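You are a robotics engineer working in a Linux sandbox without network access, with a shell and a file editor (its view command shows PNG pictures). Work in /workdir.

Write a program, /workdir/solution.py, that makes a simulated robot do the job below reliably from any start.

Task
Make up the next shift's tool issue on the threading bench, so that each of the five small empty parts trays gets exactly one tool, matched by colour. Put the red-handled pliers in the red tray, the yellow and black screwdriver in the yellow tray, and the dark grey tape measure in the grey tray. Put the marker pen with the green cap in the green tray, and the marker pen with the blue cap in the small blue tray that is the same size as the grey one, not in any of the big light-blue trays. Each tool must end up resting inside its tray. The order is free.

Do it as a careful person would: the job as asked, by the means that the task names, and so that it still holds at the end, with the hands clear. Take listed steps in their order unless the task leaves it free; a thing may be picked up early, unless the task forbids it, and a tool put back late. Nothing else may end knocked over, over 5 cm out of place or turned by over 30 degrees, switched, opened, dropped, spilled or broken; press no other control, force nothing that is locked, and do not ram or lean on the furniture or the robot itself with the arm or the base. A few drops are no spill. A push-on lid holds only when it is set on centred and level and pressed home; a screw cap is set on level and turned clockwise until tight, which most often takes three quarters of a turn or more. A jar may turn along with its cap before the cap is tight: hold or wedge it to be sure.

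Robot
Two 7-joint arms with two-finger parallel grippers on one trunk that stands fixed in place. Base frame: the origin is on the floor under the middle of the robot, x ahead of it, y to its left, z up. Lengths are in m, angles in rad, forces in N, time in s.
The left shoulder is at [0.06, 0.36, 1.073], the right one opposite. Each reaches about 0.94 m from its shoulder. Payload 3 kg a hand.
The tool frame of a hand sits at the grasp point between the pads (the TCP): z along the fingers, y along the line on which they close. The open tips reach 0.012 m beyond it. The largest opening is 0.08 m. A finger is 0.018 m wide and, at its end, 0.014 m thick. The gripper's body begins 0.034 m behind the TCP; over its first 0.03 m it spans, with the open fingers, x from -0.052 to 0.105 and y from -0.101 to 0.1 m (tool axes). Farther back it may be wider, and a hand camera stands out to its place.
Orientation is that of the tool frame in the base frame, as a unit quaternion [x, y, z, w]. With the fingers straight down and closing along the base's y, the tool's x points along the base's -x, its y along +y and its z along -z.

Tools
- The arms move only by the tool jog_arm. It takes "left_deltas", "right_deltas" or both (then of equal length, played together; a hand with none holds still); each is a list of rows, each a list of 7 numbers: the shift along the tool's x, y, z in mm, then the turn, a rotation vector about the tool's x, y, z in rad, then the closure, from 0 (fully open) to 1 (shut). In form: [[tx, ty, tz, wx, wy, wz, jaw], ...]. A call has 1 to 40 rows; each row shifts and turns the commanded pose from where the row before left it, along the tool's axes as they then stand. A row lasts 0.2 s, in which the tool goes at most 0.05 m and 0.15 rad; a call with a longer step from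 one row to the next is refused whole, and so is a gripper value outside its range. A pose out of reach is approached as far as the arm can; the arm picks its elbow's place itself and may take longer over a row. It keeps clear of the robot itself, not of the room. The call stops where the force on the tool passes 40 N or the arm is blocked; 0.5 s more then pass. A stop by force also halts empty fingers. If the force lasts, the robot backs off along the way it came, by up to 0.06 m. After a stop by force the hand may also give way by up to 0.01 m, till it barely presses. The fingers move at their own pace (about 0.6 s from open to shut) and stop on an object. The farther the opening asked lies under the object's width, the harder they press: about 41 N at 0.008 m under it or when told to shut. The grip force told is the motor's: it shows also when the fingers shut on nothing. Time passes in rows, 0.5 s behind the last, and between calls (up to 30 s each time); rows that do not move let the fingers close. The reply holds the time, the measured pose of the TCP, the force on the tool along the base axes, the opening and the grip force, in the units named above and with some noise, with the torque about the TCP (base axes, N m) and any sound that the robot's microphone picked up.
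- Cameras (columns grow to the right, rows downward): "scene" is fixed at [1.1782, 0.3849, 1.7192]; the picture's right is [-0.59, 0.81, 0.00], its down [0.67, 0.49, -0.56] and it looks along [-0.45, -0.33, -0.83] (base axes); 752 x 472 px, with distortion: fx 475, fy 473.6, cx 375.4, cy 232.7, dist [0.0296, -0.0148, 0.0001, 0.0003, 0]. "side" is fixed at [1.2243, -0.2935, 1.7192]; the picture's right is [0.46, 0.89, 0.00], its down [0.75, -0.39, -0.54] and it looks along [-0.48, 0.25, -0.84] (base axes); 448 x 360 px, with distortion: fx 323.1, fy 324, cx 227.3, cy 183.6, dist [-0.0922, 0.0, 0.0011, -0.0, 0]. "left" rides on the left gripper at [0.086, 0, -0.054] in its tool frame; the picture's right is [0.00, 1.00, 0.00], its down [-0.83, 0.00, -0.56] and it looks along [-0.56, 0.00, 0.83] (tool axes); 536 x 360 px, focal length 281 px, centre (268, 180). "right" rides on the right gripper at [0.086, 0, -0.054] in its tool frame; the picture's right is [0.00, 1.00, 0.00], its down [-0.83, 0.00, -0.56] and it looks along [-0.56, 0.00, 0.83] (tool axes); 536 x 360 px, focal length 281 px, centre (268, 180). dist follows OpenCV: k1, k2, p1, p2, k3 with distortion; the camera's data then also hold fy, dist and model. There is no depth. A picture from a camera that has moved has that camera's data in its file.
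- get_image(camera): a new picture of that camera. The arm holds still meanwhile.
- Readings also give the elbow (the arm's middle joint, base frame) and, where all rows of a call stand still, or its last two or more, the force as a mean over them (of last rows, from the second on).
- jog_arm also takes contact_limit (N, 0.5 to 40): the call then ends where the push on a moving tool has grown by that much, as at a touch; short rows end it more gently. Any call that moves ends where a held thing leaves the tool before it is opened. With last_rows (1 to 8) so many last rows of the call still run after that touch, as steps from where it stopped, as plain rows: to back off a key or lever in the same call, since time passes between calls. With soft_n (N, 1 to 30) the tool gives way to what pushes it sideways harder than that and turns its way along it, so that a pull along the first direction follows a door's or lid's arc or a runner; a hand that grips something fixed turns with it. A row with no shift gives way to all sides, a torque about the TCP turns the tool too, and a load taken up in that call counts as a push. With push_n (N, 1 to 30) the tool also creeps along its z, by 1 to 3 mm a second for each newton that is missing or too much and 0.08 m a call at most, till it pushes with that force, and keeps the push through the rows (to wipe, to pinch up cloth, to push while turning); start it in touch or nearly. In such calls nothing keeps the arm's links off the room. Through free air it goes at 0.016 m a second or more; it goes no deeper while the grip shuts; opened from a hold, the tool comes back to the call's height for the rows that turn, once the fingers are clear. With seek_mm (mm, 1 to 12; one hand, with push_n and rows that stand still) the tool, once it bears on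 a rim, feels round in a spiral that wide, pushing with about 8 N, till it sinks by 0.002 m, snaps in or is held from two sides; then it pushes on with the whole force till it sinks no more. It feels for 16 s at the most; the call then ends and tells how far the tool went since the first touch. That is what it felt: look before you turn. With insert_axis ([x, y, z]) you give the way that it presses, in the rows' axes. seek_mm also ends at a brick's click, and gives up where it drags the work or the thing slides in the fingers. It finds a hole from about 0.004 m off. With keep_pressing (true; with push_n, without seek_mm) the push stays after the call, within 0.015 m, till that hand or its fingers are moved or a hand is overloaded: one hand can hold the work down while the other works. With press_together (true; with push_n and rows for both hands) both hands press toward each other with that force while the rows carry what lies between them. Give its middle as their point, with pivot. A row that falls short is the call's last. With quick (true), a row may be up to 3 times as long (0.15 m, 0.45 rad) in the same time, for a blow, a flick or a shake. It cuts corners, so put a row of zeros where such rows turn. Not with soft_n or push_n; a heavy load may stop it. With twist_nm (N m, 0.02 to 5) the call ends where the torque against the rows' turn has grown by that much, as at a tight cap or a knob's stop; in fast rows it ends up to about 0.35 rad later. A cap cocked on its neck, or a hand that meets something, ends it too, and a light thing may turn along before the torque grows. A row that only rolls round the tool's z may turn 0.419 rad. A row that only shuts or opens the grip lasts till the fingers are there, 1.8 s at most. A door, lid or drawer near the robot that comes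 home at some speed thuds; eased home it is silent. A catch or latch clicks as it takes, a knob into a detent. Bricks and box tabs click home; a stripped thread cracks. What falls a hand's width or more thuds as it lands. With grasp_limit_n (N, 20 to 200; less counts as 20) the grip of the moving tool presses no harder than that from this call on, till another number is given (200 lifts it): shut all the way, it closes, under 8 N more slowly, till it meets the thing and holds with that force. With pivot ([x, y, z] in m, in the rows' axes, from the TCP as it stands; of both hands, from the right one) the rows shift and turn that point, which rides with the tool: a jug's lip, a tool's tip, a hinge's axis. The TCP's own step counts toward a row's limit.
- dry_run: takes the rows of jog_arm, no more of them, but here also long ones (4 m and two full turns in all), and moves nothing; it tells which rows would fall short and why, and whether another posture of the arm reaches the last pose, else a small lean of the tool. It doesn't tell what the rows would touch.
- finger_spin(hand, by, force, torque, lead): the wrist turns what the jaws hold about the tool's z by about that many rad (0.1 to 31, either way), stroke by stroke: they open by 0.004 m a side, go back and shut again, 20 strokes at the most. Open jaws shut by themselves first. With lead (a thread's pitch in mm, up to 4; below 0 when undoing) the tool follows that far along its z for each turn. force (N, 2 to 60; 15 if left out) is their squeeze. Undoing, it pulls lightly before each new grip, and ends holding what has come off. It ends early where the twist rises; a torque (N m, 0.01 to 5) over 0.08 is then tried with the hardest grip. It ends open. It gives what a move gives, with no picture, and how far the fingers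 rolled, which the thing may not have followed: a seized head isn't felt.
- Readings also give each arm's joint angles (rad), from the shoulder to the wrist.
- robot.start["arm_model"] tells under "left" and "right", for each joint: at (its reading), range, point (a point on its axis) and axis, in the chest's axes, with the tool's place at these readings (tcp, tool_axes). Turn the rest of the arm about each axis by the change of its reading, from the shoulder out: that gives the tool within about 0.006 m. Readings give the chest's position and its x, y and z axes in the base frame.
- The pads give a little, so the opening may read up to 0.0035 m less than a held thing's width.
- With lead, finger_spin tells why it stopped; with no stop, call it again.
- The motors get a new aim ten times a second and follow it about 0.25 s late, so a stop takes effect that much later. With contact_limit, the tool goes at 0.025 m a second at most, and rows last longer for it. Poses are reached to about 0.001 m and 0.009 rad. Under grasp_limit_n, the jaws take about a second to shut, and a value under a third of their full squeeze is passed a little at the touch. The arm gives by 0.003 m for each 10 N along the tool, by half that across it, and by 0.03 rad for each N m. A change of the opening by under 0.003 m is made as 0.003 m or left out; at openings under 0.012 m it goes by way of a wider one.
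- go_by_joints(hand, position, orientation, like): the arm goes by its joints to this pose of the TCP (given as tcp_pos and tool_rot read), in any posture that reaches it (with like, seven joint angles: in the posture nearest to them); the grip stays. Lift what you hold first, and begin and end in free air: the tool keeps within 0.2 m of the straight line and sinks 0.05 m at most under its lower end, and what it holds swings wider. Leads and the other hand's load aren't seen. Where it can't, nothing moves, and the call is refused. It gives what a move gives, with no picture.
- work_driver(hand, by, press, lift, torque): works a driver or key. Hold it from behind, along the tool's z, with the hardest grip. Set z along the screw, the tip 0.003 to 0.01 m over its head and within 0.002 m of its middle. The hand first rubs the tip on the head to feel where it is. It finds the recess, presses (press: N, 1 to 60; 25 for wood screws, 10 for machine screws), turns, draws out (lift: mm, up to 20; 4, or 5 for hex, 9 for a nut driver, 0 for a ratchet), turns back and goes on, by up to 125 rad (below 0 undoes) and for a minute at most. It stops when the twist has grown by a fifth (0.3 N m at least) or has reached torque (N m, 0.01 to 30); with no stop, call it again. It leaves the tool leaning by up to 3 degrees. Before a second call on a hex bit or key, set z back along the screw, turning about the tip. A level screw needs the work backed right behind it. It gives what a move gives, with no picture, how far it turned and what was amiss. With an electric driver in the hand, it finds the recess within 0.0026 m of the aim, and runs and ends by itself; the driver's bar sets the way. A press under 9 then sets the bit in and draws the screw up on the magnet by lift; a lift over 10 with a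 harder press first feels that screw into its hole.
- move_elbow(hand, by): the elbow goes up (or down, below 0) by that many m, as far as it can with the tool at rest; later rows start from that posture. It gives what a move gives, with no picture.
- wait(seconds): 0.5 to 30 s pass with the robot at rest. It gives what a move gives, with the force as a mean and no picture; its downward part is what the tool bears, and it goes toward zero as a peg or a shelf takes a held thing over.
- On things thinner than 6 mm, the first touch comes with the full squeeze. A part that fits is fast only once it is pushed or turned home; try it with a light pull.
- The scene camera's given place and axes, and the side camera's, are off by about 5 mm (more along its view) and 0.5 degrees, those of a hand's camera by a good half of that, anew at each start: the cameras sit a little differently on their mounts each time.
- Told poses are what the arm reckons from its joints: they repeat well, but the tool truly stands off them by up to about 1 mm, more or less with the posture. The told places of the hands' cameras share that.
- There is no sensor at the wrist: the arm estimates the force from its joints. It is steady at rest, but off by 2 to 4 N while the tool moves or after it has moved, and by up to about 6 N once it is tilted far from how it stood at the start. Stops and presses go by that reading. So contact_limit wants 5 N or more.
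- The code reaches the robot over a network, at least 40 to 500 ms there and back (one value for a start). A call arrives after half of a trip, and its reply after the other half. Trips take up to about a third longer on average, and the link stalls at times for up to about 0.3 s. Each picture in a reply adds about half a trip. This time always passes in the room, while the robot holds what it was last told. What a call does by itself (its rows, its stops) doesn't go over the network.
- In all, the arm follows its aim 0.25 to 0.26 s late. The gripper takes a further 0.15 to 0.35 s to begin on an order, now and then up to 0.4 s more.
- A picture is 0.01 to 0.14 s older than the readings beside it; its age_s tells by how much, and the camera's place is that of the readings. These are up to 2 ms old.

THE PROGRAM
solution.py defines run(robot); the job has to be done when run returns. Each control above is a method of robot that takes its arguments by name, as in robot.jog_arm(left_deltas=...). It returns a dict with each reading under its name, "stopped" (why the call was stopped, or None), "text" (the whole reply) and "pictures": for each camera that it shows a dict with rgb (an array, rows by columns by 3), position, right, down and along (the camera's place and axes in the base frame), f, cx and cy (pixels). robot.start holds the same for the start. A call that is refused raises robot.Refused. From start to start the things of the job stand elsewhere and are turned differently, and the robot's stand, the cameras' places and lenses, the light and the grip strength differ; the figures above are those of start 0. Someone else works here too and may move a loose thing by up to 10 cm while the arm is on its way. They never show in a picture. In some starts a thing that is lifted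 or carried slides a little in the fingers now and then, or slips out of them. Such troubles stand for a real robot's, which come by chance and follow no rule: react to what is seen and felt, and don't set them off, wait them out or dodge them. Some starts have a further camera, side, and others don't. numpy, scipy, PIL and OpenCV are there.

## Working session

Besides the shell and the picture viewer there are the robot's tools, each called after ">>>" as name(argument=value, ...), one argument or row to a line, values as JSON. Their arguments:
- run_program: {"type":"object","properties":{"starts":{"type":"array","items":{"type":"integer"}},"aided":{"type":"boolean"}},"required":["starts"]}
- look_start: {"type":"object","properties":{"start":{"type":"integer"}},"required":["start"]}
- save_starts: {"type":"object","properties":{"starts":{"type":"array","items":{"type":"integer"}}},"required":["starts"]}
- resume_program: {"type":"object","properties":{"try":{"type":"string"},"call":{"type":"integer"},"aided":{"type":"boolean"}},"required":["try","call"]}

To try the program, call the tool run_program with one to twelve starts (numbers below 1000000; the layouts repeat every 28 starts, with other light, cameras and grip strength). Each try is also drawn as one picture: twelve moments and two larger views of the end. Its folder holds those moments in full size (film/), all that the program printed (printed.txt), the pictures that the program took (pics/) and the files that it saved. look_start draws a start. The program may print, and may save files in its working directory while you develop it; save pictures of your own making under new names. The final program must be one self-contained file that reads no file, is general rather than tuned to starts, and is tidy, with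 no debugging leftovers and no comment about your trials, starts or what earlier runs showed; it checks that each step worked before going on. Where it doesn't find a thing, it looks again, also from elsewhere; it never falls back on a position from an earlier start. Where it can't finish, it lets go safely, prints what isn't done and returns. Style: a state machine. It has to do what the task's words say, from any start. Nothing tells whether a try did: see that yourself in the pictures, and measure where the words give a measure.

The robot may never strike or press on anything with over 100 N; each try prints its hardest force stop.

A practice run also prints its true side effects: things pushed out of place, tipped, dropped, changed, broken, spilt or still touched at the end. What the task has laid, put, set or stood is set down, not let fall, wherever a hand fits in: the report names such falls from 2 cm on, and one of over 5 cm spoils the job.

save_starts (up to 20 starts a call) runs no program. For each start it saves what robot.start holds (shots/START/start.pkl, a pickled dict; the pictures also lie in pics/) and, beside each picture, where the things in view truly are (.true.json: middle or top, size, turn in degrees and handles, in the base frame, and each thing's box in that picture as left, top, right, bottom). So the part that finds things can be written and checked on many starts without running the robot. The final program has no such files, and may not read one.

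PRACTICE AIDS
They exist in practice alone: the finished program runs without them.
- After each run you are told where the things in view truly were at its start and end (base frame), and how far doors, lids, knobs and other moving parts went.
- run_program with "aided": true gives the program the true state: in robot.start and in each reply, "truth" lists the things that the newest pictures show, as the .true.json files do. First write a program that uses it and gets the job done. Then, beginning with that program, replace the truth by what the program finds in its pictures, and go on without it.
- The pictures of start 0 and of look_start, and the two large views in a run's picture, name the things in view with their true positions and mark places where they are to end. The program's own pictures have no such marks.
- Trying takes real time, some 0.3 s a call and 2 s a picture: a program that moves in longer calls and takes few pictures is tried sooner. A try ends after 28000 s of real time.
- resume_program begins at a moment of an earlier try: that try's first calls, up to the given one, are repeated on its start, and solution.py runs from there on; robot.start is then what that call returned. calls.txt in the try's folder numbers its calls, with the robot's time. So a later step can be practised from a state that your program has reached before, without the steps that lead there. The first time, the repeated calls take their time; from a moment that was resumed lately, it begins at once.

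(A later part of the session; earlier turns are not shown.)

```bash
cd /workdir && ls . dev runs 2>/dev/null | head -100 && cat dev/build.sh && cat dev/p1_base.py
```

```text
.:
dev
pics
runs
shots
solution.py
start0
v

dev:
build.sh
cal_test.py
col.py
d1.py
d2.py
dbg.py
e1.py
e2.py
e3.py
e4.py
e5.py
e6.py
e7.py
env.py
final.py
hook.py
lib0.py
meas.py
mont.py
p1_base.py
p2_vision.py
p3_plan.py
p4_job.py
rp.py
t_hand.py
t_lay.py
t_plan.py
t_vis.py

runs:
003_start13
004_start13
005_start3
006_start2
006_start22
007_start28
007_start29
007_start31
007_start33
007_start34
007_start36
007_start37
007_start39
007_start44
007_start45
007_start49
007_start53
008_start13
009_start0
009_start3
010_start13
011_start13
012_start2
012_start4
013_start0
013_start13
013_start15
013_start18
013_start22
013_start3
013_start5
013_start9
cd /workdir/dev; cat p1_base.py p2_vision.py p3_plan.py p4_job.py > final.py
if [ "$1" = final ]; then cp final.py ../solution.py; else cat final.py hook.py > ../solution.py; fi
python -c "import ast;ast.parse(open('../solution.py').read())" && wc -l final.py
"""Lays five hand tools into the parts trays of their colours.

The hand cameras are first calibrated on the texture of the bench. Trays and tools are then
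found by matching simple solid models to the pictures. For each tool a grip and a set-down are
planned together, against the arm's reach and a height map of the bench, and carried out with a
fresh look before each descent. The state machine is the class Job at the end of the file.
"""
import copy
import itertools
import math
from collections import Counter
from dataclasses import dataclass, replace
from enum import Enum, auto

import cv2
import numpy as np
from scipy.optimize import least_squares
from scipy.spatial.transform import Rotation

BENCH_HEIGHT = 0.75        # first guess; the calibration measures it
BENCH_X = (0.61, 1.025)    # its near and far edge
AREA_X = (0.56, 1.06)      # the part of the room that is searched
AREA_Y = (-0.74, 0.74)


# ---------------------------------------------------------------- rigid motions

def frame(position=(0.0, 0.0, 0.0), yaw=0.0, pitch=0.0, roll=0.0):
    """4 x 4 poses from positions and angles, which broadcast against each other."""
    values = np.stack(np.broadcast_arrays(*np.moveaxis(np.asarray(position, float), -1, 0),
                                          yaw, pitch, roll), -1)
    poses = np.zeros(values.shape[:-1] + (4, 4))
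    turns = Rotation.from_euler("ZYX", values[..., 3:].reshape(-1, 3)).as_matrix()
    poses[..., :3, :3] = turns.reshape(values.shape[:-1] + (3, 3))
    poses[..., :3, 3] = values[..., :3]
    poses[..., 3, 3] = 1.0
    return poses


def motion(step):
    """The pose of a shift and a rotation vector, given as six numbers."""
    pose = frame(step[:3])
    pose[:3, :3] = Rotation.from_rotvec(step[3:6]).as_matrix()
    return pose


def step_between(start, end):
    """The shift and rotation vector, in the axes of start, that lead to end."""
    change = np.linalg.inv(start) @ end
    return np.r_[change[:3, 3], Rotation.from_matrix(change[:3, :3]).as_rotvec()]


def placed(pose, points):
    return points @ np.swapaxes(pose[..., :3, :3], -1, -2) + pose[..., None, :3, 3]


def raised(pose, height):
    result = pose.copy()
    result[..., 2, 3] += height
    return result


def heading(pose):
    return np.arctan2(pose[..., 1, 0], pose[..., 0, 0])


def apart(first, second):
    return np.linalg.norm(first[..., :3, 3] - second[..., :3, 3], axis=-1)


def wrapped(angle):
    return (angle + math.pi) % (2 * math.pi) - math.pi


def ramp(value, zero, one):
    return np.clip((value - zero) / (one - zero), 0, 1)


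def corner_distance(first, second):
    """Signed distance from a corner, given the signed distances from its two faces."""
    return (np.hypot(np.maximum(first, 0), np.maximum(second, 0))
            + np.minimum(np.maximum(first, second), 0))


def lattice(xs, ys, zs):
    return np.stack(np.meshgrid(xs, ys, zs, indexing="ij"), -1)


DOWN = frame(pitch=math.pi)    # fingers straight down, camera on the robot's side


# ---------------------------------------------------------------- models of the things

def rod(*stations, height=None):
    """Corner points of a round bar through (x, y, radius) stations."""
    angles = np.linspace(0, 2 * math.pi, 16, endpoint=False)
    return np.array([(x, y + r * math.cos(a), (height or r) * math.sin(a))
                     for x, y, r in stations for a in angles])


def slab(outline, *heights):
    return np.array([(x, y, z) for x, y in outline for z in heights])


def arc(radius, start=0.0, end=2 * math.pi, count=24):
    angles = np.linspace(start, end, count)
    return radius * np.c_[np.cos(angles), np.sin(angles)]


def rounded_box(half, radius):
    signs = ((1, 1), (-1, 1), (-1, -1), (1, -1))
    return np.vstack([(np.asarray(half) - radius) * sign
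                      + arc(radius, i * math.pi / 2, (i + 1) * math.pi / 2, 5)
                      for i, sign in enumerate(signs)])


class Shape:
    """A thing as convex parts, each a material and its corner points; x runs along the thing.

    rest is the height of the origin over the support, face that of the surface seen from above.
    """

    def __init__(self, parts, rest, face, symmetric):
        self.parts, self.rest, self.face, self.symmetric = parts, rest, face, symmetric
        self.points = np.vstack([points for _, points in parts])
        self.half = np.abs(self.points[:, :2]).max(0)
        self.top = self.points[:, 2].max()

    def beside(self, points):
        """Level distance of points, given in the thing's axes, from its footprint."""
        return corner_distance(np.abs(points[..., 0]) - self.half[0],
                               np.abs(points[..., 1]) - self.half[1])

    def distance(self, points):
        return corner_distance(self.beside(points), points[..., 2] - self.top)


class ToolShape(Shape):
    """grips lists (place along x, width, cost); bite is how far under the origin the fingertips
    reach at best and at least; poise is the cost of setting the thing down aslant; a thing that
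    rolls is the same from all sides of its x axis. squeezed is its shape once it is gripped."""
    LEAST_EDGES = 0.8

    def __init__(self, parts, rest, face, grips, bite, poise, rolls=False, symmetric=False):
        super().__init__(parts, rest, face, symmetric)
        self.grips, self.bite, self.poise, self.rolls = np.array(grips), bite, poise, rolls
        self.squeezed = self
        corners = cv2.convexHull(self.points[:, :2].astype(np.float32))
        corners = cv2.approxPolyDP(corners, 0.0005, True)[:, 0].astype(float)
        self.outline = slab(np.vstack([
            np.linspace(start, end, math.ceil(np.linalg.norm(end - start) / 0.02), endpoint=False)
            for start, end in zip(corners, np.roll(corners, -1, 0))]), 0.0)


class TrayShape(Shape):
    LEAST_EDGES = 0.55
    FLOOR = 0.004     # thickness of the floor
    FLARE = 0.004     # how far a wall leans out from the floor to the rim
    CORNER = 0.02

    def __init__(self, colour, half, height):
        half = np.array(half)
        self.floor = half - 0.008
        self.mouth = slab(rounded_box(self.floor + self.FLARE, 0.024), height)
        lip = slab(rounded_box(half + 0.005, 0.024), height - 0.009, height)
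        body = np.vstack([slab(rounded_box(half - 0.004, 0.022), 0.0),
                          slab(rounded_box(half, 0.022), height - 0.009)])
        super().__init__([(colour, body), (colour, lip), ("plain", self.mouth)], 0.0, height, True)
        self.half = half + 0.002

    def room(self, points):
        """Distance of points, given in the tray's axes, from the floor's edge; below 0 outside."""
        return self.CORNER - corner_distance(np.abs(points[..., 0]) - self.floor[0] + self.CORNER,
                                             np.abs(points[..., 1]) - self.floor[1] + self.CORNER)

    def distance(self, points):
        """Distance of points from the walls."""
        inside = self.room(points) + self.FLARE * ramp(points[..., 2], 0, self.top)
        return corner_distance(np.maximum(inside, self.beside(points)), points[..., 2] - self.top)


def pliers(spread):
    """The pliers with their halves turned apart by this angle."""
    jaw = slab([(0.032, 0.0), (0.032, 0.009), (0.037, 0.012), (0.071, 0.012), (0.0865, 0.006),
                (0.0865, 0.0)], -0.005, 0.005) * (1, -1, 1)
    line = [(-0.0865, 0.0205, 0.0055), (-0.055, 0.0215, 0.0065), (-0.025, 0.0195, 0.0066),
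            (0.0, 0.0155, 0.0068), (0.0145, 0.0125, 0.0078)]
    half = [("red", rod(*line[i:i + 2])) for i in range(len(line) - 1)]
    half += [("steel", jaw), ("steel", rod((0.0145, 0.012, 0.0053), (0.034, 0.005, 0.0053)))]
    swing = frame((0.043, 0, 0), -spread / 2) @ frame((-0.043, 0, 0))
    parts = [(material, placed(swing, points) * (1, side, 1))
             for material, points in half for side in (1, -1)]
    grips = [(place, width + (0.052 - place) * spread, cost) for place, width, cost in (
        (0.01, 0.048, 0.0), (0.002, 0.049, 0.0), (-0.008, 0.051, 0.7), (-0.018, 0.053, 2.5),
        (-0.044, 0.055, 5.0))]
    shape = ToolShape(parts, 0.008, 0.009, grips, bite=(0.0055, 0.002), poise=6.0)
    if spread:
        shape.squeezed = pliers(0.0)
    return shape


def screwdriver():
    parts = [("yellow", rod((-0.0715, 0, 0.006), (-0.066, 0, 0.0112), (-0.057, 0, 0.0115))),
             ("dark", rod((-0.057, 0, 0.0115), (-0.035, 0, 0.011), (-0.016, 0, 0.0092))),
             ("yellow", rod((-0.016, 0, 0.0092), (-0.002, 0, 0.0095), (0.002, 0, 0.007))),
             ("plain", rod((0.002, 0, 0.002), (0.066, 0, 0.002), (0.0715, 0, 0.001)))]
    grips = [(-0.058, 0.023, 1.0), (-0.048, 0.023, 0.3), (-0.038, 0.022, 0.0),
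             (-0.026, 0.021, 0.3), (-0.012, 0.019, 1.0), (0.016, 0.004, 8.0)]
    return ToolShape(parts, 0.011, 0.012, grips, bite=(0.008, 0.003), poise=4.0, rolls=True)


def marker(colour):
    parts = [(colour, rod((-0.0675, 0, 0.0075), (-0.0595, 0, 0.008))),
             ("white", rod((-0.0595, 0, 0.0082), (0.0185, 0, 0.0082))),
             (colour, rod((0.0205, 0, 0.0092), (0.064, 0, 0.0088), (0.0675, 0, 0.007)))]
    grips = [(-0.052, 0.017, 1.6), (-0.04, 0.017, 0.8), (-0.025, 0.017, 0.3), (-0.01, 0.017, 0.0),
             (0.005, 0.017, 0.0), (0.035, 0.019, 1.0), (0.052, 0.019, 2.0)]
    return ToolShape(parts, 0.009, 0.010, grips, bite=(0.0065, 0.003), poise=4.0, rolls=True)


def tape_measure():
    """The tape measure standing on its flat edge, and lying on its side."""
    arch = np.vstack([arc(0.0335, -math.pi / 2, math.pi / 2, 16),
                      [(-0.029, 0.0335), (-0.033, 0.029), (-0.033, -0.029), (-0.029, -0.0335)]])
    parts = [("brown", slab(arch, -0.016, 0.016))]
    parts += [("disc", slab(arc(0.0265), side * 0.016, side * 0.0185)) for side in (1, -1)]
    on_edge = [(material, points[:, [1, 2, 0]]) for material, points in parts]
    return [ToolShape(on_edge, 0.033, 0.052, [(0.0, 0.033, 0.0)], bite=(0.002, -0.022),
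                      poise=400.0, symmetric=True),
            ToolShape(parts, 0.0175, 0.033, [(-0.008, 0.067, 0.0)], bite=(0.008, -0.006),
                      poise=20.0)]


TRAYS = {"red tray": TrayShape("red", (0.095, 0.06), 0.04),
         "yellow tray": TrayShape("yellow", (0.095, 0.06), 0.04),
         "green tray": TrayShape("green", (0.095, 0.07), 0.05),
         "grey tray": TrayShape("grey", (0.095, 0.07), 0.05),
         "blue tray": TrayShape("blue", (0.095, 0.07), 0.05)}
TOOLS = {"tape measure": tape_measure(), "blue marker": [marker("blue")],
         "green marker": [marker("green")], "screwdriver": [screwdriver()],
         "pliers": [pliers(spread) for spread in (0.0, 0.1, 0.2, 0.3, 0.4, 0.5)]}
TRAY_OF = {"tape measure": "grey tray", "blue marker": "blue tray", "green marker": "green tray",
           "screwdriver": "yellow tray", "pliers": "red tray"}


@dataclass
class Thing:
    """A model at a pose, with how well its colours and edges agree with the pictures (0 to 1)."""
    shape: Shape
    pose: np.ndarray
    colour: float = 0.0
    edges: float = 0.0

    @property
    def merit(self):
        return self.colour + self.edges

    @property
    def credible(self):
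        return self.colour > 0.35 and self.edges > self.shape.LEAST_EDGES and self.merit > 1.3

    def local(self, points):
        return (points - self.pose[:3, 3]) @ self.pose[:3, :3]

    def outline(self):
        return placed(self.pose, self.shape.outline)


# ---------------------------------------------------------------- the gripper's solid

MAX_OPENING = 0.08
TIP = 0.012        # how far the fingertips reach beyond the TCP
FINGER = np.array([(x, y, z) for x in (-0.0095, 0.0, 0.0095) for y, z in (
    (0.0, TIP), (0.007, TIP), (0.014, TIP), (0.014, -0.005), (0.0205, -0.015), (0.025, -0.025),
    (0.0265, -0.034), (0.0, -0.005), (0.0, -0.034))])
PALM = np.vstack([block.reshape(-1, 3) for block in (
    lattice([-0.02, 0.02], np.linspace(-0.1, 0.1, 23), [-0.0345]),
    lattice([-0.052], np.linspace(-0.1, 0.1, 21), [-0.045]),
    lattice(np.linspace(0.035, 0.105, 8), [-0.025, 0.0, 0.025], [-0.05]))])


def finger_points(opening, side):
    return (FINGER + np.multiply.outer(opening, [[0.0, 0.5, 0.0]])) * (1, side, 1)


def hand_points(opening):
    """Points on the underside of the hand in the tool's axes, for one opening or an array."""
    palm = np.broadcast_to(PALM, np.shape(opening) + PALM.shape)
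    return np.concatenate([finger_points(opening, 1), finger_points(opening, -1), palm], -2)
```

```bash
cd /workdir && cat dev/p2_vision.py
```

```text
# ---------------------------------------------------------------- pictures

def convex(pixels):
    return cv2.convexHull(np.clip(pixels, -4000, 4000).astype(np.float32))[:, 0]


def fill(image, polygon, value):
    cv2.fillConvexPoly(image, np.round(polygon * 16).astype(np.int32), value, cv2.LINE_8, 4)


def disc(radius):
    return cv2.getStructuringElement(cv2.MORPH_ELLIPSE, (2 * radius + 1,) * 2)


def sample(image, pixels):
    return cv2.remap(image, pixels.astype(np.float32), None, cv2.INTER_LINEAR)


def material_maps(image):
    """How much each pixel of a white-balanced picture looks like each material."""
    hue, saturation, value = cv2.split(cv2.cvtColor(image, cv2.COLOR_RGB2HSV))
    chroma = saturation * value
    red, green, blue = cv2.split(np.log(cv2.GaussianBlur(image, (0, 0), 1.0) + 8))

    def tint(centre, half):
        return ramp(np.abs((hue - centre + 180) % 360 - 180), half + 12, half)

    vivid = ramp(saturation, 0.15, 0.27) * ramp(chroma, 12, 24)
    neutral = ramp(saturation, 0.28, 0.14)
    maps = {
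        "red": tint(0, 13) * vivid,
        "green": tint(130, 32) * vivid,
        "blue": tint(212, 30) * vivid,
        "yellow": tint(55, 15) * np.maximum(ramp(chroma, 45, 70),
                                            ramp(chroma, 10, 25) * ramp(value, 180, 220)),
        "brown": (ramp(red - blue, 0.06, 0.14) * ramp(red - green, 0.02, 0.07)
                  * ramp(saturation, 0.6, 0.45) * ramp(value, 205, 165)),
        "white": neutral * ramp(value, 100, 170),
        "grey": neutral * ramp(value, 85, 155),
        "steel": ramp(saturation, 0.36, 0.2),
        "dark": ramp(value, 190, 135) * ramp(saturation, 0.65, 0.45),
    }
    maps["disc"] = neutral * (1 - maps["brown"])
    return {name: likeness.astype(np.float32) for name, likeness in maps.items()}


class View:
    """A picture as a pinhole camera sees it; clear marks the pixels that show the room."""

    def __init__(self, picture, bench, gains=None):
        self.focal = np.array([picture["f"], picture.get("fy", picture["f"])])
        self.centre = np.array([picture["cx"], picture["cy"]]) - 0.5
        axes = np.array([picture["right"], picture["down"], picture["along"]]).T
        self.told = frame(picture["position"])
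        self.told[:3, :3] = Rotation.from_matrix(axes).as_matrix()
        self.pose = self.told
        image = np.ascontiguousarray(picture["rgb"])
        if "dist" in picture:
            lens = np.diag([*self.focal, 1.0])
            lens[:2, 2] = self.centre
            image = cv2.undistort(image, lens, np.array(picture["dist"], float))
        image = cv2.GaussianBlur(image.astype(np.float32), (0, 0), 0.7)
        self.clear = np.pad(np.ones(np.subtract(image.shape[:2], 4), np.float32), 2)
        self.gains = self.white_balance(image, bench) if gains is None else gains
        self.image = image * self.gains
        self.materials = material_maps(self.image)

    def white_balance(self, image, bench):
        """Channel gains that make the bench top neutral."""
        spots = lattice(np.arange(0.63, 1.0, 0.01), np.arange(-0.55, 0.55, 0.01), [bench])[:, :, 0]
        colours = sample(image, self.project(spots)).reshape(-1, 3)
        top = colours.max(1)
        dull = colours[(top > 25) & (top < 170) & (np.ptp(colours, axis=1) < 0.25 * top)]
        if len(dull) < 50:
            return np.ones(3, np.float32)
        return (1 / np.median(dull / dull.mean(1, keepdims=True), axis=0)).astype(np.float32)

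    def correct(self, mount):
        self.pose = self.told @ motion(mount)

    def local(self, points):
        return (points - self.pose[:3, 3]) @ self.pose[:3, :3]

    def project(self, points):
        local = self.local(points)
        return local[..., :2] / np.maximum(local[..., 2:], 0.01) * self.focal + self.centre

    def ground(self, pixels, height):
        """Where the rays of these pixels meet a level plane."""
        rays = np.c_[(pixels - self.centre) / self.focal, np.ones(len(pixels))]
        rays = rays @ self.pose[:3, :3].T
        return self.pose[:3, 3] + rays * ((height - self.pose[2, 3]) / rays[:, 2:])

    def hide(self, points, hole=None, margin=4):
        """Marks the pixels of a convex solid as not clear, but for those of a hole in it."""
        covered = np.zeros(self.clear.shape, np.uint8)
        fill(covered, convex(self.project(points)), 1)
        if hole is not None:
            fill(covered, convex(self.project(hole)), 0)
        self.clear = self.clear * (1 - cv2.dilate(covered, disc(margin)))

    def hide_walls(self, tray):
        self.hide(placed(tray.pose, tray.shape.points), placed(tray.pose, tray.shape.mouth), 0)

    def hide_fingers(self, tool, opening):
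        for side in (1, -1):
            points = finger_points(opening, side)
            self.hide(placed(tool, points[FINGER[:, 2] > -0.006]))
            self.hide(placed(tool, points[FINGER[:, 2] < 0] * (1.25, 1, 1)))

    def silhouettes(self, shape, pose):
        """(material, corner points, their pixels) round each part, from the farthest part on."""
        found = []
        for material, points in shape.parts:
            world = placed(pose, points)
            pixels = self.project(world)
            if self.local(world)[:, 2].min() > 0.01:
                ring = cv2.convexHull(pixels.astype(np.float32), returnPoints=False)[:, 0]
                distance = np.linalg.norm(world.mean(0) - self.pose[:3, 3])
                found.append((distance, material, points[ring], pixels[ring]))
        return [entry[1:] for entry in sorted(found, key=lambda entry: -entry[0])]


# ---------------------------------------------------------------- camera calibration

PATCH = 12    # half the side of a matched patch, in mm


def bench_texture(view, grid):
    """The bench top as seen from straight above, without shading, and where that is usable."""
    pixels = view.project(grid)
    image = sample(view.image, pixels)
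    usable = (sample(view.clear, pixels) > 0.9) & (np.ptp(image, axis=2) < 0.25 * image.max(2) + 8)
    grey = np.log(image.mean(2) + 10)
    texture = cv2.GaussianBlur(grey, (0, 0), 1.0) - cv2.GaussianBlur(grey, (0, 0), 6)
    return texture, cv2.erode(usable.astype(np.uint8), np.ones((2 * PATCH + 1,) * 2, np.uint8))


def matching_spots(first, second, reach):
    """Rows of (row, column, row shift, column shift) of patches found in both textures."""
    border = PATCH + reach
    shared = np.pad((first[1] & second[1])[border:-border, border:-border], border)
    corners = cv2.goodFeaturesToTrack(first[0], 60, 0.003, PATCH, mask=shared, blockSize=7)
    spots = []
    for column, row in [] if corners is None else corners[:, 0].astype(int):
        patch, window = (texture[row - half:row + half + 1, column - half:column + half + 1]
                         for texture, half in ((first[0], PATCH), (second[0], border)))
        match = cv2.matchTemplate(window, patch, cv2.TM_CCOEFF_NORMED)
        _, peak, _, (u, v) = cv2.minMaxLoc(match)
        if peak > 0.8 and 0 < u < 2 * reach and 0 < v < 2 * reach:
            fine = [0.5 * (a - b) / min(a + b - 2 * peak, -1e-6) for a, b in
                    (match[[v - 1, v + 1], u], match[v, [u - 1, u + 1]])]
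            spots.append((row, column, v - reach + fine[0], u - reach + fine[1]))
    return np.array(spots).reshape(-1, 4)


def calibrate(views, side):
    """The error of a hand camera's mount and the bench's height that make its views agree.

    Returns None where the views share too little of the bench.
    """
    unknown = np.r_[np.zeros(6), BENCH_HEIGHT]
    xs, ys = np.arange(0.615, 1.0, 0.001), np.arange(-0.3, 0.3, 0.001) + 0.3 * side
    pairs = []

    def misfit(values):
        for view in views:
            view.correct(values)
        gaps = [(a.ground(in_a, values[6]) - b.ground(in_b, values[6]))[:, :2].ravel() / 0.0007
                for a, in_a, b, in_b in pairs]
        return np.concatenate([values[:3] / 0.003, values[3:6] / 0.006, *gaps])

    for reach, loss in ((16, "soft_l1"), (5, "cauchy")):
        misfit(unknown)
        grid = lattice(xs, ys, [unknown[6]])[:, :, 0]
        textures = [bench_texture(view, grid) for view in views]
        pairs = []
        for i, j in zip(*np.triu_indices(len(views), 1)):
            spots = matching_spots(textures[i], textures[j], reach)
            here = grid[spots[:, 0].astype(int), spots[:, 1].astype(int)]
            there = here + np.c_[spots[:, 2:] * 0.001, np.zeros(len(spots))]
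            pairs.append((views[i], views[i].project(here), views[j], views[j].project(there)))
        if sum(len(pair[1]) for pair in pairs) < 40:
            return None
        unknown = least_squares(misfit, unknown, loss=loss, x_scale=0.003).x
    return (unknown[:6], unknown[6]) if np.median(np.abs(misfit(unknown))) < 1.5 else None


def bench_end(view, side, bench):
    """The y of the bench's end on one side: the first edge that crosses its whole depth."""
    ys = side * np.arange(0.5, 0.74, 0.002)
    grid = lattice(np.arange(0.64, 1.0, 0.005), ys, [bench])[:, :, 0]
    image = np.log(sample(view.image, view.project(grid)) + 20)
    steps = np.percentile(np.abs(image[:, 3:] - image[:, :-3]).max(2), 35, axis=0)
    return ys[1 + np.argmax(steps > 0.5 * steps.max())]


# ---------------------------------------------------------------- finding things

CELL = 0.003        # size of a cell of the top-down search
ON_BENCH = np.array([0.02, 0.02, 0.0003, 0.002, 0.002, 0.2])     # freedom of a pose in a fit
NEARLY_KNOWN = np.array([0.002, 0.002, 0.0003, 0.002, 0.002, 0.02])
LEANING = np.array([0.02, 0.02, 0.005, 0.15, 0.08, 0.2])
IN_HAND = np.array([0.006, 0.001, 0.0015, 0.03, 0.12, 0.03])


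def colour_agreement(shape, pose, views):
    """How well each part shows its material, and its surroundings don't."""
    sums = {}
    for view in views:
        labels = np.zeros(view.clear.shape, np.uint8)
        names = list(view.materials)
        for material, _, pixels in view.silhouettes(shape, pose):
            if material in names:
                fill(labels, pixels, names.index(material) + 1)
        width = 0.005 * view.focal[0] / max(apart(pose, view.pose), 0.1)
        border = cv2.dilate(labels, np.ones((2 * round(width) + 1,) * 2, np.uint8)) * (labels == 0)
        for label in np.unique(labels[labels > 0]):
            likeness = view.materials[names[label - 1]]
            zones = [(zone == label) & (view.clear > 0) for zone in (labels, border)]
            total = np.array([(likeness[zone].sum(), zone.sum()) for zone in zones])
            sums[label] = sums.get(label, 0) + total
    rates = [inner[0] / inner[1] - 0.5 * outer[0] / max(outer[1], 1)
             for inner, outer in sums.values() if inner[1] > 30]
    return math.exp(np.log(np.maximum(rates, 0.02)).mean()) if rates else 0.0


def outline_samples(shape, pose, view):
    """Points along the model's visible edges: (in the model, outward normals, materials)."""
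    parts = view.silhouettes(shape, pose)
    sides = []
    for _, _, pixels in parts:
        along = np.roll(pixels, -1, 0) - pixels
        length = np.maximum(np.linalg.norm(along, axis=1), 1e-6)
        sides.append((length, np.c_[along[:, 1], -along[:, 0]] / length[:, None]))
    spacing = max(3.0, sum(min(length.sum(), 3000) for length, _ in sides) / 500)
    found = [(np.zeros((0, 3)), np.zeros((0, 2)), np.zeros(0, str))]
    for i, ((material, points, _), (length, normals)) in enumerate(zip(parts, sides)):
        ends = np.cumsum(length)
        marks = np.arange(spacing / 2, ends[-1], max(spacing, ends[-1] / 600))
        k = np.searchsorted(ends, marks)
        if not len(k):
            continue
        share = ((ends[k] - marks) / length[k])[:, None]
        spots = points[k] * share + np.roll(points, -1, 0)[k] * (1 - share)
        pixels = view.project(placed(pose, spots))
        keep = sample(view.clear, pixels[None])[0] > 0.9
        for j, (other, _, corners) in enumerate(parts):
            if j > i or (j < i and other == material):
                beyond = (pixels + normals[k])[:, None] - corners
                keep &= (beyond * sides[j][1]).sum(2).max(1) > 0
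        found.append((spots[keep], normals[k][keep], np.full(keep.sum(), material)))
    return [np.concatenate(column) for column in zip(*found)]


def edge_profiles(shape, pose, view, offsets):
    """Across each outline sample, the contrast at these pixel offsets, the same weighted by the
    materials on both sides, and how the sample moves across the edge with the pose."""
    points, normals, materials = outline_samples(shape, pose, view)
    if not len(points):
        return np.zeros((0, len(offsets))), np.zeros((0, len(offsets))), np.zeros((0, 6))
    pixels = view.project(placed(pose, points))

    def across(image, shift, rows=slice(None)):
        return sample(image, pixels[rows, None] + (offsets + shift)[:, None] * normals[rows, None])

    inner, outer = across(view.image, -1), across(view.image, 1)
    contrast = np.linalg.norm(inner - outer, axis=2) / ((inner + outer).mean(2) / 2 + 60)
    contrast *= np.minimum(across(view.clear, -2), across(view.clear, 2))
    strength = contrast.copy()
    for material in set(materials) & set(view.materials):
        rows, likeness = materials == material, view.materials[material]
        strength[rows] *= ((0.3 + 0.7 * across(likeness, -2.5, rows))
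                           * (1 - 0.4 * across(likeness, 2.5, rows)))
    slopes = [((view.project(placed(pose @ motion(1e-4 * unit), points)) - pixels) * normals).sum(1)
              for unit in np.eye(6)]
    return contrast, strength, np.transpose(slopes) / 1e-4


def fit(shape, guess, views, freedom=ON_BENCH, reaches=(10, 5, 3), pivot=(0.0, 0.0, 0.0)):
    """Moves a model from a guess until its outline lies on the edges in the views.

    freedom tells how far it is likely to shift along and turn about its axes, at the pivot.
    """
    lever = np.eye(6)
    lever[:3, 3:] = np.cross(np.eye(3), pivot)
    pose, weight = guess, np.linalg.inv(lever @ np.diag(freedom ** 2) @ lever.T)
    for reach in (*reaches, None):
        offsets = np.arange(-1.5, 1.6, 0.5) if reach is None else np.arange(-reach, reach + 0.1, 0.5)
        contrast, strength, slopes = (np.concatenate(column) for column in zip(
            *[edge_profiles(shape, pose, view, offsets) for view in views]))
        if len(slopes) < 25:
            return Thing(shape, pose)
        if reach is None:
            edges = ramp(contrast.max(1), 0.04, 0.1).mean()
            return Thing(shape, pose, colour_agreement(shape, pose, views), float(edges))
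        so_far, step = step_between(guess, pose), np.zeros(6)
        for blur in np.linspace(0.7, 0.35, 8) * reach:
            miss = offsets - (slopes @ step)[:, None]
            pull = strength ** 3 * np.exp(-0.5 * (miss / blur) ** 2)
            target = (pull @ offsets) / (pull.sum(1) + 1e-12)
            trust = pull.max(1) / (pull.max(1) + 0.08 ** 3)
            trust *= 30 / len(trust) / (blur ** 2 + (target - slopes @ step) ** 2)
            step = np.linalg.solve(slopes.T @ (trust[:, None] * slopes) + weight,
                                   slopes.T @ (trust * target) - weight @ so_far)
        pose = pose @ motion(step)


def top_view_kernels(shape, yaw):
    """For each material, the weights that rate a place by its colours from straight above."""
    size = 2 * math.ceil(np.linalg.norm(shape.points[:, :2], axis=1).max() / CELL) + 7
    labels = np.zeros((3 * size,) * 2, np.uint8)
    names = sorted({material for material, _ in shape.parts} - {"plain", "disc"})
    for material, points in sorted(shape.parts, key=lambda part: part[1][:, 2].max()):
        if material != "plain":
            cells = placed(frame(yaw=yaw), points)[:, 1::-1] * 3 / CELL + 3 * size // 2
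            fill(labels, convex(cells), names.index(material) + 1 if material in names else 255)
    border = cv2.dilate(labels * (labels < 255), disc(6)) * (labels == 0)
    kernels = {}
    for label, name in enumerate(names, 1):
        inner, outer = labels == label, border == label
        weights = (inner / inner.sum() - 0.5 * outer / outer.sum()).astype(np.float32)
        kernels[name] = weights.reshape(size, 3, size, 3).sum((1, 3))
    return kernels


def likely_poses(shape, views, bench, count):
    """The level poses at which the colours seen from above best suit a model."""
    xs, ys = np.arange(*AREA_X, CELL), np.arange(*AREA_Y, CELL)
    grid = lattice(xs, ys, [bench + shape.face])[:, :, 0]
    seen = []
    for view in views:
        pixels = view.project(grid)
        nearness = np.linalg.norm(view.local(grid), axis=2).astype(np.float32) ** -6
        seen.append((view, pixels, sample(view.clear, pixels) * nearness))
    cover = np.maximum(sum(weight for _, _, weight in seen), 1e-3)
    maps = {name: sum(sample(view.materials[name], pixels) * weight for view, pixels, weight in seen)
            / cover for name in top_view_kernels(shape, 0.0)}
    yaws = np.radians(np.arange(0, 180 if shape.symmetric else 360, 6))
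    scores = []
    for yaw in yaws:
        rates = [cv2.filter2D(maps[name], -1, kernel, borderType=cv2.BORDER_CONSTANT)
                 for name, kernel in top_view_kernels(shape, yaw).items()]
        scores.append(np.maximum(rates, 0.02).prod(0) ** (1 / len(rates)))
    scores = np.array(scores) * ((xs > BENCH_X[0]) & (xs < BENCH_X[1]))[:, None]
    poses = []
    while len(poses) < count and scores.max() > 0.2:
        turn, row, column = np.unravel_index(scores.argmax(), scores.shape)
        poses.append(frame((xs[row], ys[column], bench + shape.rest), yaws[turn]))
        scores[np.arange(turn - 4, turn + 5) % len(yaws),
               max(row - 8, 0):row + 9, max(column - 8, 0):column + 9] = 0
    return poses


def best_of(things):
    return max(things, key=lambda thing: thing.merit, default=None)


def refit(thing, views, freedom=ON_BENCH):
    """The best of the fits that begin at a thing's pose and a little to each side of it."""
    shifts = ((0, 0, 0), (0.007, 0, 0), (-0.007, 0, 0), (0, 0.007, 0), (0, -0.007, 0))
    fits = [fit(thing.shape, thing.pose @ frame(shift), views, freedom) for shift in shifts]
    return max(fits, key=lambda found: found.merit - 4 * apart(found.pose, thing.pose))
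```

```bash
cd /workdir && cat dev/p3_plan.py
```

```text
# ---------------------------------------------------------------- what is known of the bench

class Bench:
    """The bench's height and ends, and the trays and tools last seen on it, by name."""
    TRAVEL = 0.09      # the lowest point of a travelling hand keeps this far over the bench
    FENCE = 0.12       # height of what stands beyond the bench's ends

    def __init__(self):
        self.height, self.ends = BENCH_HEIGHT, (-0.55, 0.55)
        self.trays, self.tools = {}, {}

    def things(self, but=None):
        return [thing for name, thing in {**self.trays, **self.tools}.items() if name != but]

    def support(self, position):
        """The height of the surface under a place: the bench or the floor of a tray."""
        in_tray = any(tray.shape.room(tray.local(position)) > 0 for tray in self.trays.values())
        return self.height + TrayShape.FLOOR * in_tray

    def clearance(self, points, but=None):
        """Distance of points from all that stands on the bench and beyond its ends."""
        short_of_end = np.minimum(points[..., 1] - self.ends[0], self.ends[1] - points[..., 1])
        distance = corner_distance(short_of_end + 0.04, points[..., 2] - self.height - self.FENCE)
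        for thing in self.things(but):
            local = thing.local(points)
            near = (np.abs(local[..., 0]) < thing.shape.half[0] + 0.025) & (
                np.abs(local[..., 1]) < thing.shape.half[1] + 0.025)
            distance[near] = np.minimum(distance[near], thing.shape.distance(local[near]))
        return distance

    def travelling(self, pose, points):
        """The pose, raised or lowered until the points that ride with it are at travel height."""
        return raised(pose, self.height + self.TRAVEL - placed(pose, points)[:, 2].min())

    def is_done(self, name):
        tool, tray = self.tools.get(name), self.trays.get(TRAY_OF[name])
        return bool(tool and tray and tray.shape.room(tray.local(tool.outline())).min() > -0.008)

    def find_tray(self, name, views):
        shape = TRAYS[name]
        tray = best_of([fit(shape, pose, views)
                        for pose in likely_poses(shape, views, self.height, 3)])
        tray = tray and refit(tray, views)
        return tray if tray and tray.credible else None

    def review_trays(self, view, position):
        """Corrects the trays that stand close to a place by what a view shows of them."""
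        for name, tray in self.trays.items():
            if tray.shape.beside(tray.local(position)) < 0.06:
                found = fit(tray.shape, tray.pose, [view], NEARLY_KNOWN)
                self.trays[name] = found if found.credible else tray

    def without_walls(self, views):
        masked = [copy.copy(view) for view in views]
        for view, tray in itertools.product(masked, self.trays.values()):
            view.hide_walls(tray)
        return masked

    def read(self, views):
        """Finds the trays and tools anew; tells whether all are there."""
        self.trays = {name: tray for name in TRAYS if (tray := self.find_tray(name, views))}
        views, found = self.without_walls(views), []
        for name, shapes in TOOLS.items():
            for shape in shapes:
                fits = [fit(shape, raised(pose, self.support(pose[:3, 3]) - self.height), views)
                        for pose in likely_poses(shape, views, self.height, 4)]
                found += [(name, tool) for tool in fits]
                if any(tool.edges > 0.95 and tool.merit > 1.5 for tool in fits):
                    break
        self.tools = {}
        for name, tool in sorted(found, key=lambda entry: -entry[1].merit):
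            taken = any((other.shape.beside(other.local(tool.outline())) < 0.004).mean() > 0.6
                        for other in self.tools.values())
            if name not in self.tools and not taken and (tool := refit(tool, views)).credible:
                self.tools[name] = tool
        return len(self.things()) == len(TRAYS) + len(TOOLS)


# ---------------------------------------------------------------- an arm

class Arm:
    """An arm's newest readings, its camera's calibration, and what it can reach."""
    SHOULDER = np.array([0.06, 0.36, 0.0])     # of the left arm, from the chest
    HAND, WRIST_OFFSET, SPAN = 0.207, 0.088, 0.715
    TWIST_MIDDLE, TWIST_RANGE = -0.785, 2.6

    def __init__(self, name, side, readings):
        self.name, self.side = name, side
        self.shoulder = np.array(readings["chest position"]) + self.SHOULDER * (1, side, 1)
        self.mount, self.gains = np.zeros(6), None
        self.opening = MAX_OPENING
        self.update(readings)

    def update(self, readings):
        self.pose = frame(readings[self.name + "_tcp_pos"])
        self.pose[:3, :3] = Rotation.from_quat(readings[self.name + "_tool_rot"]).as_matrix()
        self.gap = readings[self.name + "_finger_gap"]
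        self.joints = readings[self.name + "_joint angles"]

    def may_reach(self, thing):
        return np.linalg.norm(thing.pose[:2, 3] - self.shoulder[:2]) < 0.96

    def hub(self, poses):
        """From the shoulder to where the last two joints meet the tool's axis."""
        return poses[..., :3, 3] - self.HAND * poses[..., :3, 2] - self.shoulder

    def yaw(self, poses):
        """The hand's turn about its axis as the wrist makes it, and the middle of its range."""
        hub, upright = self.hub(poses), poses @ DOWN
        middle = np.arctan2(hub[..., 1], hub[..., 0]) + self.side * self.TWIST_MIDDLE
        yaw = np.arctan2(upright[..., 1, 0] - upright[..., 0, 1],
                         upright[..., 0, 0] + upright[..., 1, 1])
        return middle + wrapped(yaw - middle), middle

    def spare(self, poses):
        """How much reach (m) and wrist twist (rad) are left at these poses."""
        hub = self.hub(poses)
        depth = (hub * poses[..., :3, 2]).sum(-1)
        span = np.hypot(depth, np.sqrt((hub ** 2).sum(-1) - depth ** 2) - self.WRIST_OFFSET)
        return self.SPAN - span, self.TWIST_RANGE - np.abs(np.subtract(*self.yaw(poses)))

    def stance(self, pose):
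        """Position, lean (a rotation vector) and yaw: the terms in which paths run straight."""
        yaw = self.yaw(pose)[0]
        lean = Rotation.from_matrix((pose @ DOWN @ frame(yaw=-yaw))[:3, :3]).as_rotvec()
        return np.r_[pose[:3, 3], lean, yaw]

    def station(self, x, y, z, yaw, lean):
        """A pose to look from, given for the right arm with y outward; lean points it ahead."""
        return frame((x, self.side * y, z), pitch=-lean) @ frame(yaw=-self.side * yaw) @ DOWN

    def rows(self, targets, pace, turn):
        """Rows of jog_arm that lead through these poses, at most pace (m) and turn (rad) each."""
        poses = [self.pose]
        for target in targets:
            start, end = self.stance(poses[-1]), self.stance(target)
            count = math.ceil(max(apart(poses[-1], target) / pace, 1,
                                  np.linalg.norm(end[3:] - start[3:]) / turn))
            poses += [motion(stance) @ frame(yaw=stance[6]) @ DOWN
                      for stance in np.linspace(start, end, count + 1)[1:]]
        return [self.row(step_between(*pair)) for pair in zip(poses, poses[1:])]

    def row(self, step=np.zeros(6)):
        return np.r_[1000 * step[:3], step[3:], 1 - self.opening / MAX_OPENING].tolist()


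# ---------------------------------------------------------------- planning

IMPOSSIBLE = 100.0      # a plan that costs this much breaks a limit
RELEASE_PLAY = 0.007    # how much wider than the tool the fingers open to let go
LOOK_BACK = frame((0.0, 0.0, -0.12))    # from a grasp to the pose from which it is checked


def strain(spare, scale, weight):
    """The cost of having only so much to spare before a limit."""
    return np.where(spare > 0, weight * np.exp(-np.abs(spare) / scale),
                    IMPOSSIBLE + weight - 20 * spare / scale)


def cheapest(cost, bounds):
    """Minimises a cost within bounds by evolution; cost takes one array for each variable."""
    random = np.random.default_rng(0)
    low, high = np.transpose(bounds)
    crowd = random.uniform(low, high, (400, len(low)))
    costs = cost(*crowd.T)
    for spread in np.geomspace(0.3, 0.02, 22):
        best = np.argsort(costs)[:20]
        first, second, third = crowd[random.choice(best, (3, 120))]
        noise = random.normal(0, spread, first.shape) * (random.random(first.shape) < 0.25)
        children = np.clip(first + 0.6 * (second - third) + noise * (high - low), low, high)
        crowd, costs = np.vstack([crowd[best], children]), np.r_[costs[best], cost(*children.T)]
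    return crowd[costs.argmin()], costs.min()


@dataclass
class Grip:
    """hold is the hand's pose in the tool's axes once it is held, grasp the same on the bench."""
    hold: np.ndarray
    grasp: np.ndarray
    width: float
    opening: float


class Errand:
    """One tool's way to its tray, or to a free spot on the bench, in the hand of one arm."""

    def __init__(self, bench, name, arm, spot=None):
        self.bench, self.name, self.arm, self.spot = bench, name, arm, spot
        self.tool = bench.tools[name]
        self.shape = self.tool.shape.squeezed
        self.grip = self.set_down = None
        self.cost = math.inf

    def is_held(self):
        return 0.4 * self.grip.width < self.arm.gap < self.grip.width + 0.008

    def load(self):
        """Points of the hand and of the tool in it, in the hand's axes."""
        return np.vstack([hand_points(self.grip.width),
                          placed(np.linalg.inv(self.grip.hold), self.shape.points)])

    def held_pose(self):
        return self.arm.pose @ np.linalg.inv(self.grip.hold)

    def hide_tool(self, view):
        for _, points in self.shape.parts:
            view.hide(placed(self.held_pose(), points))

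    def measure_hold(self, view):
        """Corrects the hold by how the tool is seen to lie in the fingers."""
        pivot = self.grip.hold[:3, 3]
        guesses = [self.held_pose() @ frame(pivot + (slide, 0, 0), pitch=droop) @ frame(-pivot)
                   for slide, droop in ((0, 0), (0.01, 0), (-0.01, 0), (0, 0.15), (0, -0.15))]
        tool = best_of([fit(self.shape, guess, [view], IN_HAND, (16, 8, 4, 3), pivot)
                        for guess in guesses])
        if tool.credible:
            self.grip.hold = np.linalg.inv(tool.pose) @ self.arm.pose

    def pose_cost(self, poses, opening, support):
        """What it costs to have the hand at these poses: its reach, lean and clearance."""
        reach, twist = self.arm.spare(poses)
        lean = np.arccos(np.clip(-poses[..., 2, 2], -1, 1))
        points = placed(poses, hand_points(opening))
        return (strain(reach, 0.008, 5) + strain(twist, 0.15, 4) + 3 * lean ** 2
                + strain(0.65 - lean, 0.05, 2)
                + strain(points[..., 2].min(-1) - support - 0.002, 0.001, 1)
                + strain(self.bench.clearance(points, self.name).min(-1) - 0.001, 0.003, 10))

    def grip_from(self, flip, choice, pitch, roll, bite, play):
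        """Grips with the costs that are their own."""
        shape, choice = self.shape, np.asarray(choice, int)
        place, width, cost = shape.grips[choice].T
        loose_width = self.tool.shape.grips[choice, 1]
        tip = np.stack([place, 0 * place, 0.009 * np.abs(np.sin(pitch)) - bite], -1)
        hold = frame(tip, pitch=pitch) @ frame((0, 0, TIP), flip) @ DOWN
        play = np.minimum(play, (MAX_OPENING - loose_width) / 2)
        opening = loose_width + 2 * play
        cost = cost + 4 * ramp(bite, *shape.bite) ** 2 + strain(play - 0.003, 0.003, 4)
        return Grip(hold, frame(roll=roll) @ hold, width, opening), cost + 8 * roll ** 2

    def grip_bounds(self):
        shape = self.shape
        roll = 0.4 * shape.rolls
        return [(0, len(shape.grips) - 0.01), (-0.6, 0.6), (-roll, roll), sorted(shape.bite),
                (0.0035, max(0.014, shape.top * 0.6))]

    def grasp_cost(self, grip):
        poses = self.tool.pose @ grip.grasp
        return (self.pose_cost(poses, grip.opening, self.bench.support(self.tool.pose[:3, 3]))
                + strain(self.arm.spare(poses @ LOOK_BACK)[0], 0.004, 1))

    def site(self):
        """The middle of the surface to set the tool on, and how far from it the tool may lie."""
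        if self.spot is not None:
            return frame((0.72, self.spot, self.bench.height)), (0.08, 0.15, math.pi / 2)
        tray = self.bench.trays[TRAY_OF[self.name]]
        turn = 0.9 if self.shape.half[0] > tray.shape.floor[1] else math.pi / 2
        return raised(tray.pose, TrayShape.FLOOR), (*tray.shape.floor - self.shape.half, turn)

    def room(self, points):
        """How far points keep from where the tool must not lie."""
        if self.spot is None:
            tray = self.bench.trays[TRAY_OF[self.name]]
            return tray.shape.room(tray.local(points)) + 0.002
        gaps = [thing.shape.beside(thing.local(points)) for thing in self.bench.things(self.name)]
        gaps += [points[..., 0] - BENCH_X[0], points[..., 1] - self.bench.ends[0],
                 self.bench.ends[1] - points[..., 1]]
        return 0.3 * (np.min(gaps, axis=0) - 0.01)

    def set_down_from(self, grip, turn, x, y, yaw, pitch, roll, drop):
        """The hand's poses at which to let go, with their costs."""
        shape, site = self.shape, self.site()[0]
        aslant = np.abs([pitch, roll * (not shape.rolls)])
        fall = drop + shape.half @ np.sin(aslant)
        tool = site @ frame(np.stack([x, y, shape.rest + fall], -1), turn + yaw, pitch, roll)
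        cost = ((fall / 0.008) ** 2 + shape.poise * (aslant ** 2).sum(0) + strain(0.04 - fall, 0.003, 5)
                + strain(self.room(placed(tool, shape.outline)).min(-1), 0.004, 5))
        hand = tool @ grip.hold
        return hand, cost + self.pose_cost(hand, grip.width + RELEASE_PLAY, site[2, 3])

    def set_down_bounds(self):
        reaches = [max(reach, 0.004) for reach in self.site()[1]]
        return [(-reach, reach) for reach in (*reaches, 0.5, 0.6)] + [(0.0, 0.035)]

    def plan(self):
        """Chooses the grip and the set-down together."""
        for flip, turn in itertools.product((0.0, math.pi), repeat=2):
            def cost(*values):
                grip, own = self.grip_from(flip, *values[:5])
                return own + self.grasp_cost(grip) + self.set_down_from(grip, turn, *values[5:])[1]

            values, total = cheapest(cost, self.grip_bounds() + self.set_down_bounds())
            if total < self.cost:
                self.grip, self.cost = self.grip_from(flip, *values[:5])[0], total
                self.set_down = self.set_down_from(self.grip, turn, *values[5:])[0]
        return self

    def plan_set_down(self):
        """Chooses the set-down for the tool as it is held; tells whether there is one."""
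        choices = []
        for turn in (0.0, math.pi):
            values, total = cheapest(lambda *values: self.set_down_from(self.grip, turn, *values)[1],
                                     self.set_down_bounds())
            pose = self.set_down_from(self.grip, turn, *values)[0]
            swing = abs(self.arm.yaw(pose)[0] - self.arm.yaw(self.set_down)[0])
            choices.append((total + swing, pose))
        total, pose = min(choices, key=lambda choice: choice[0])
        if total < IMPOSSIBLE:
            self.set_down = pose
        return total < IMPOSSIBLE
```

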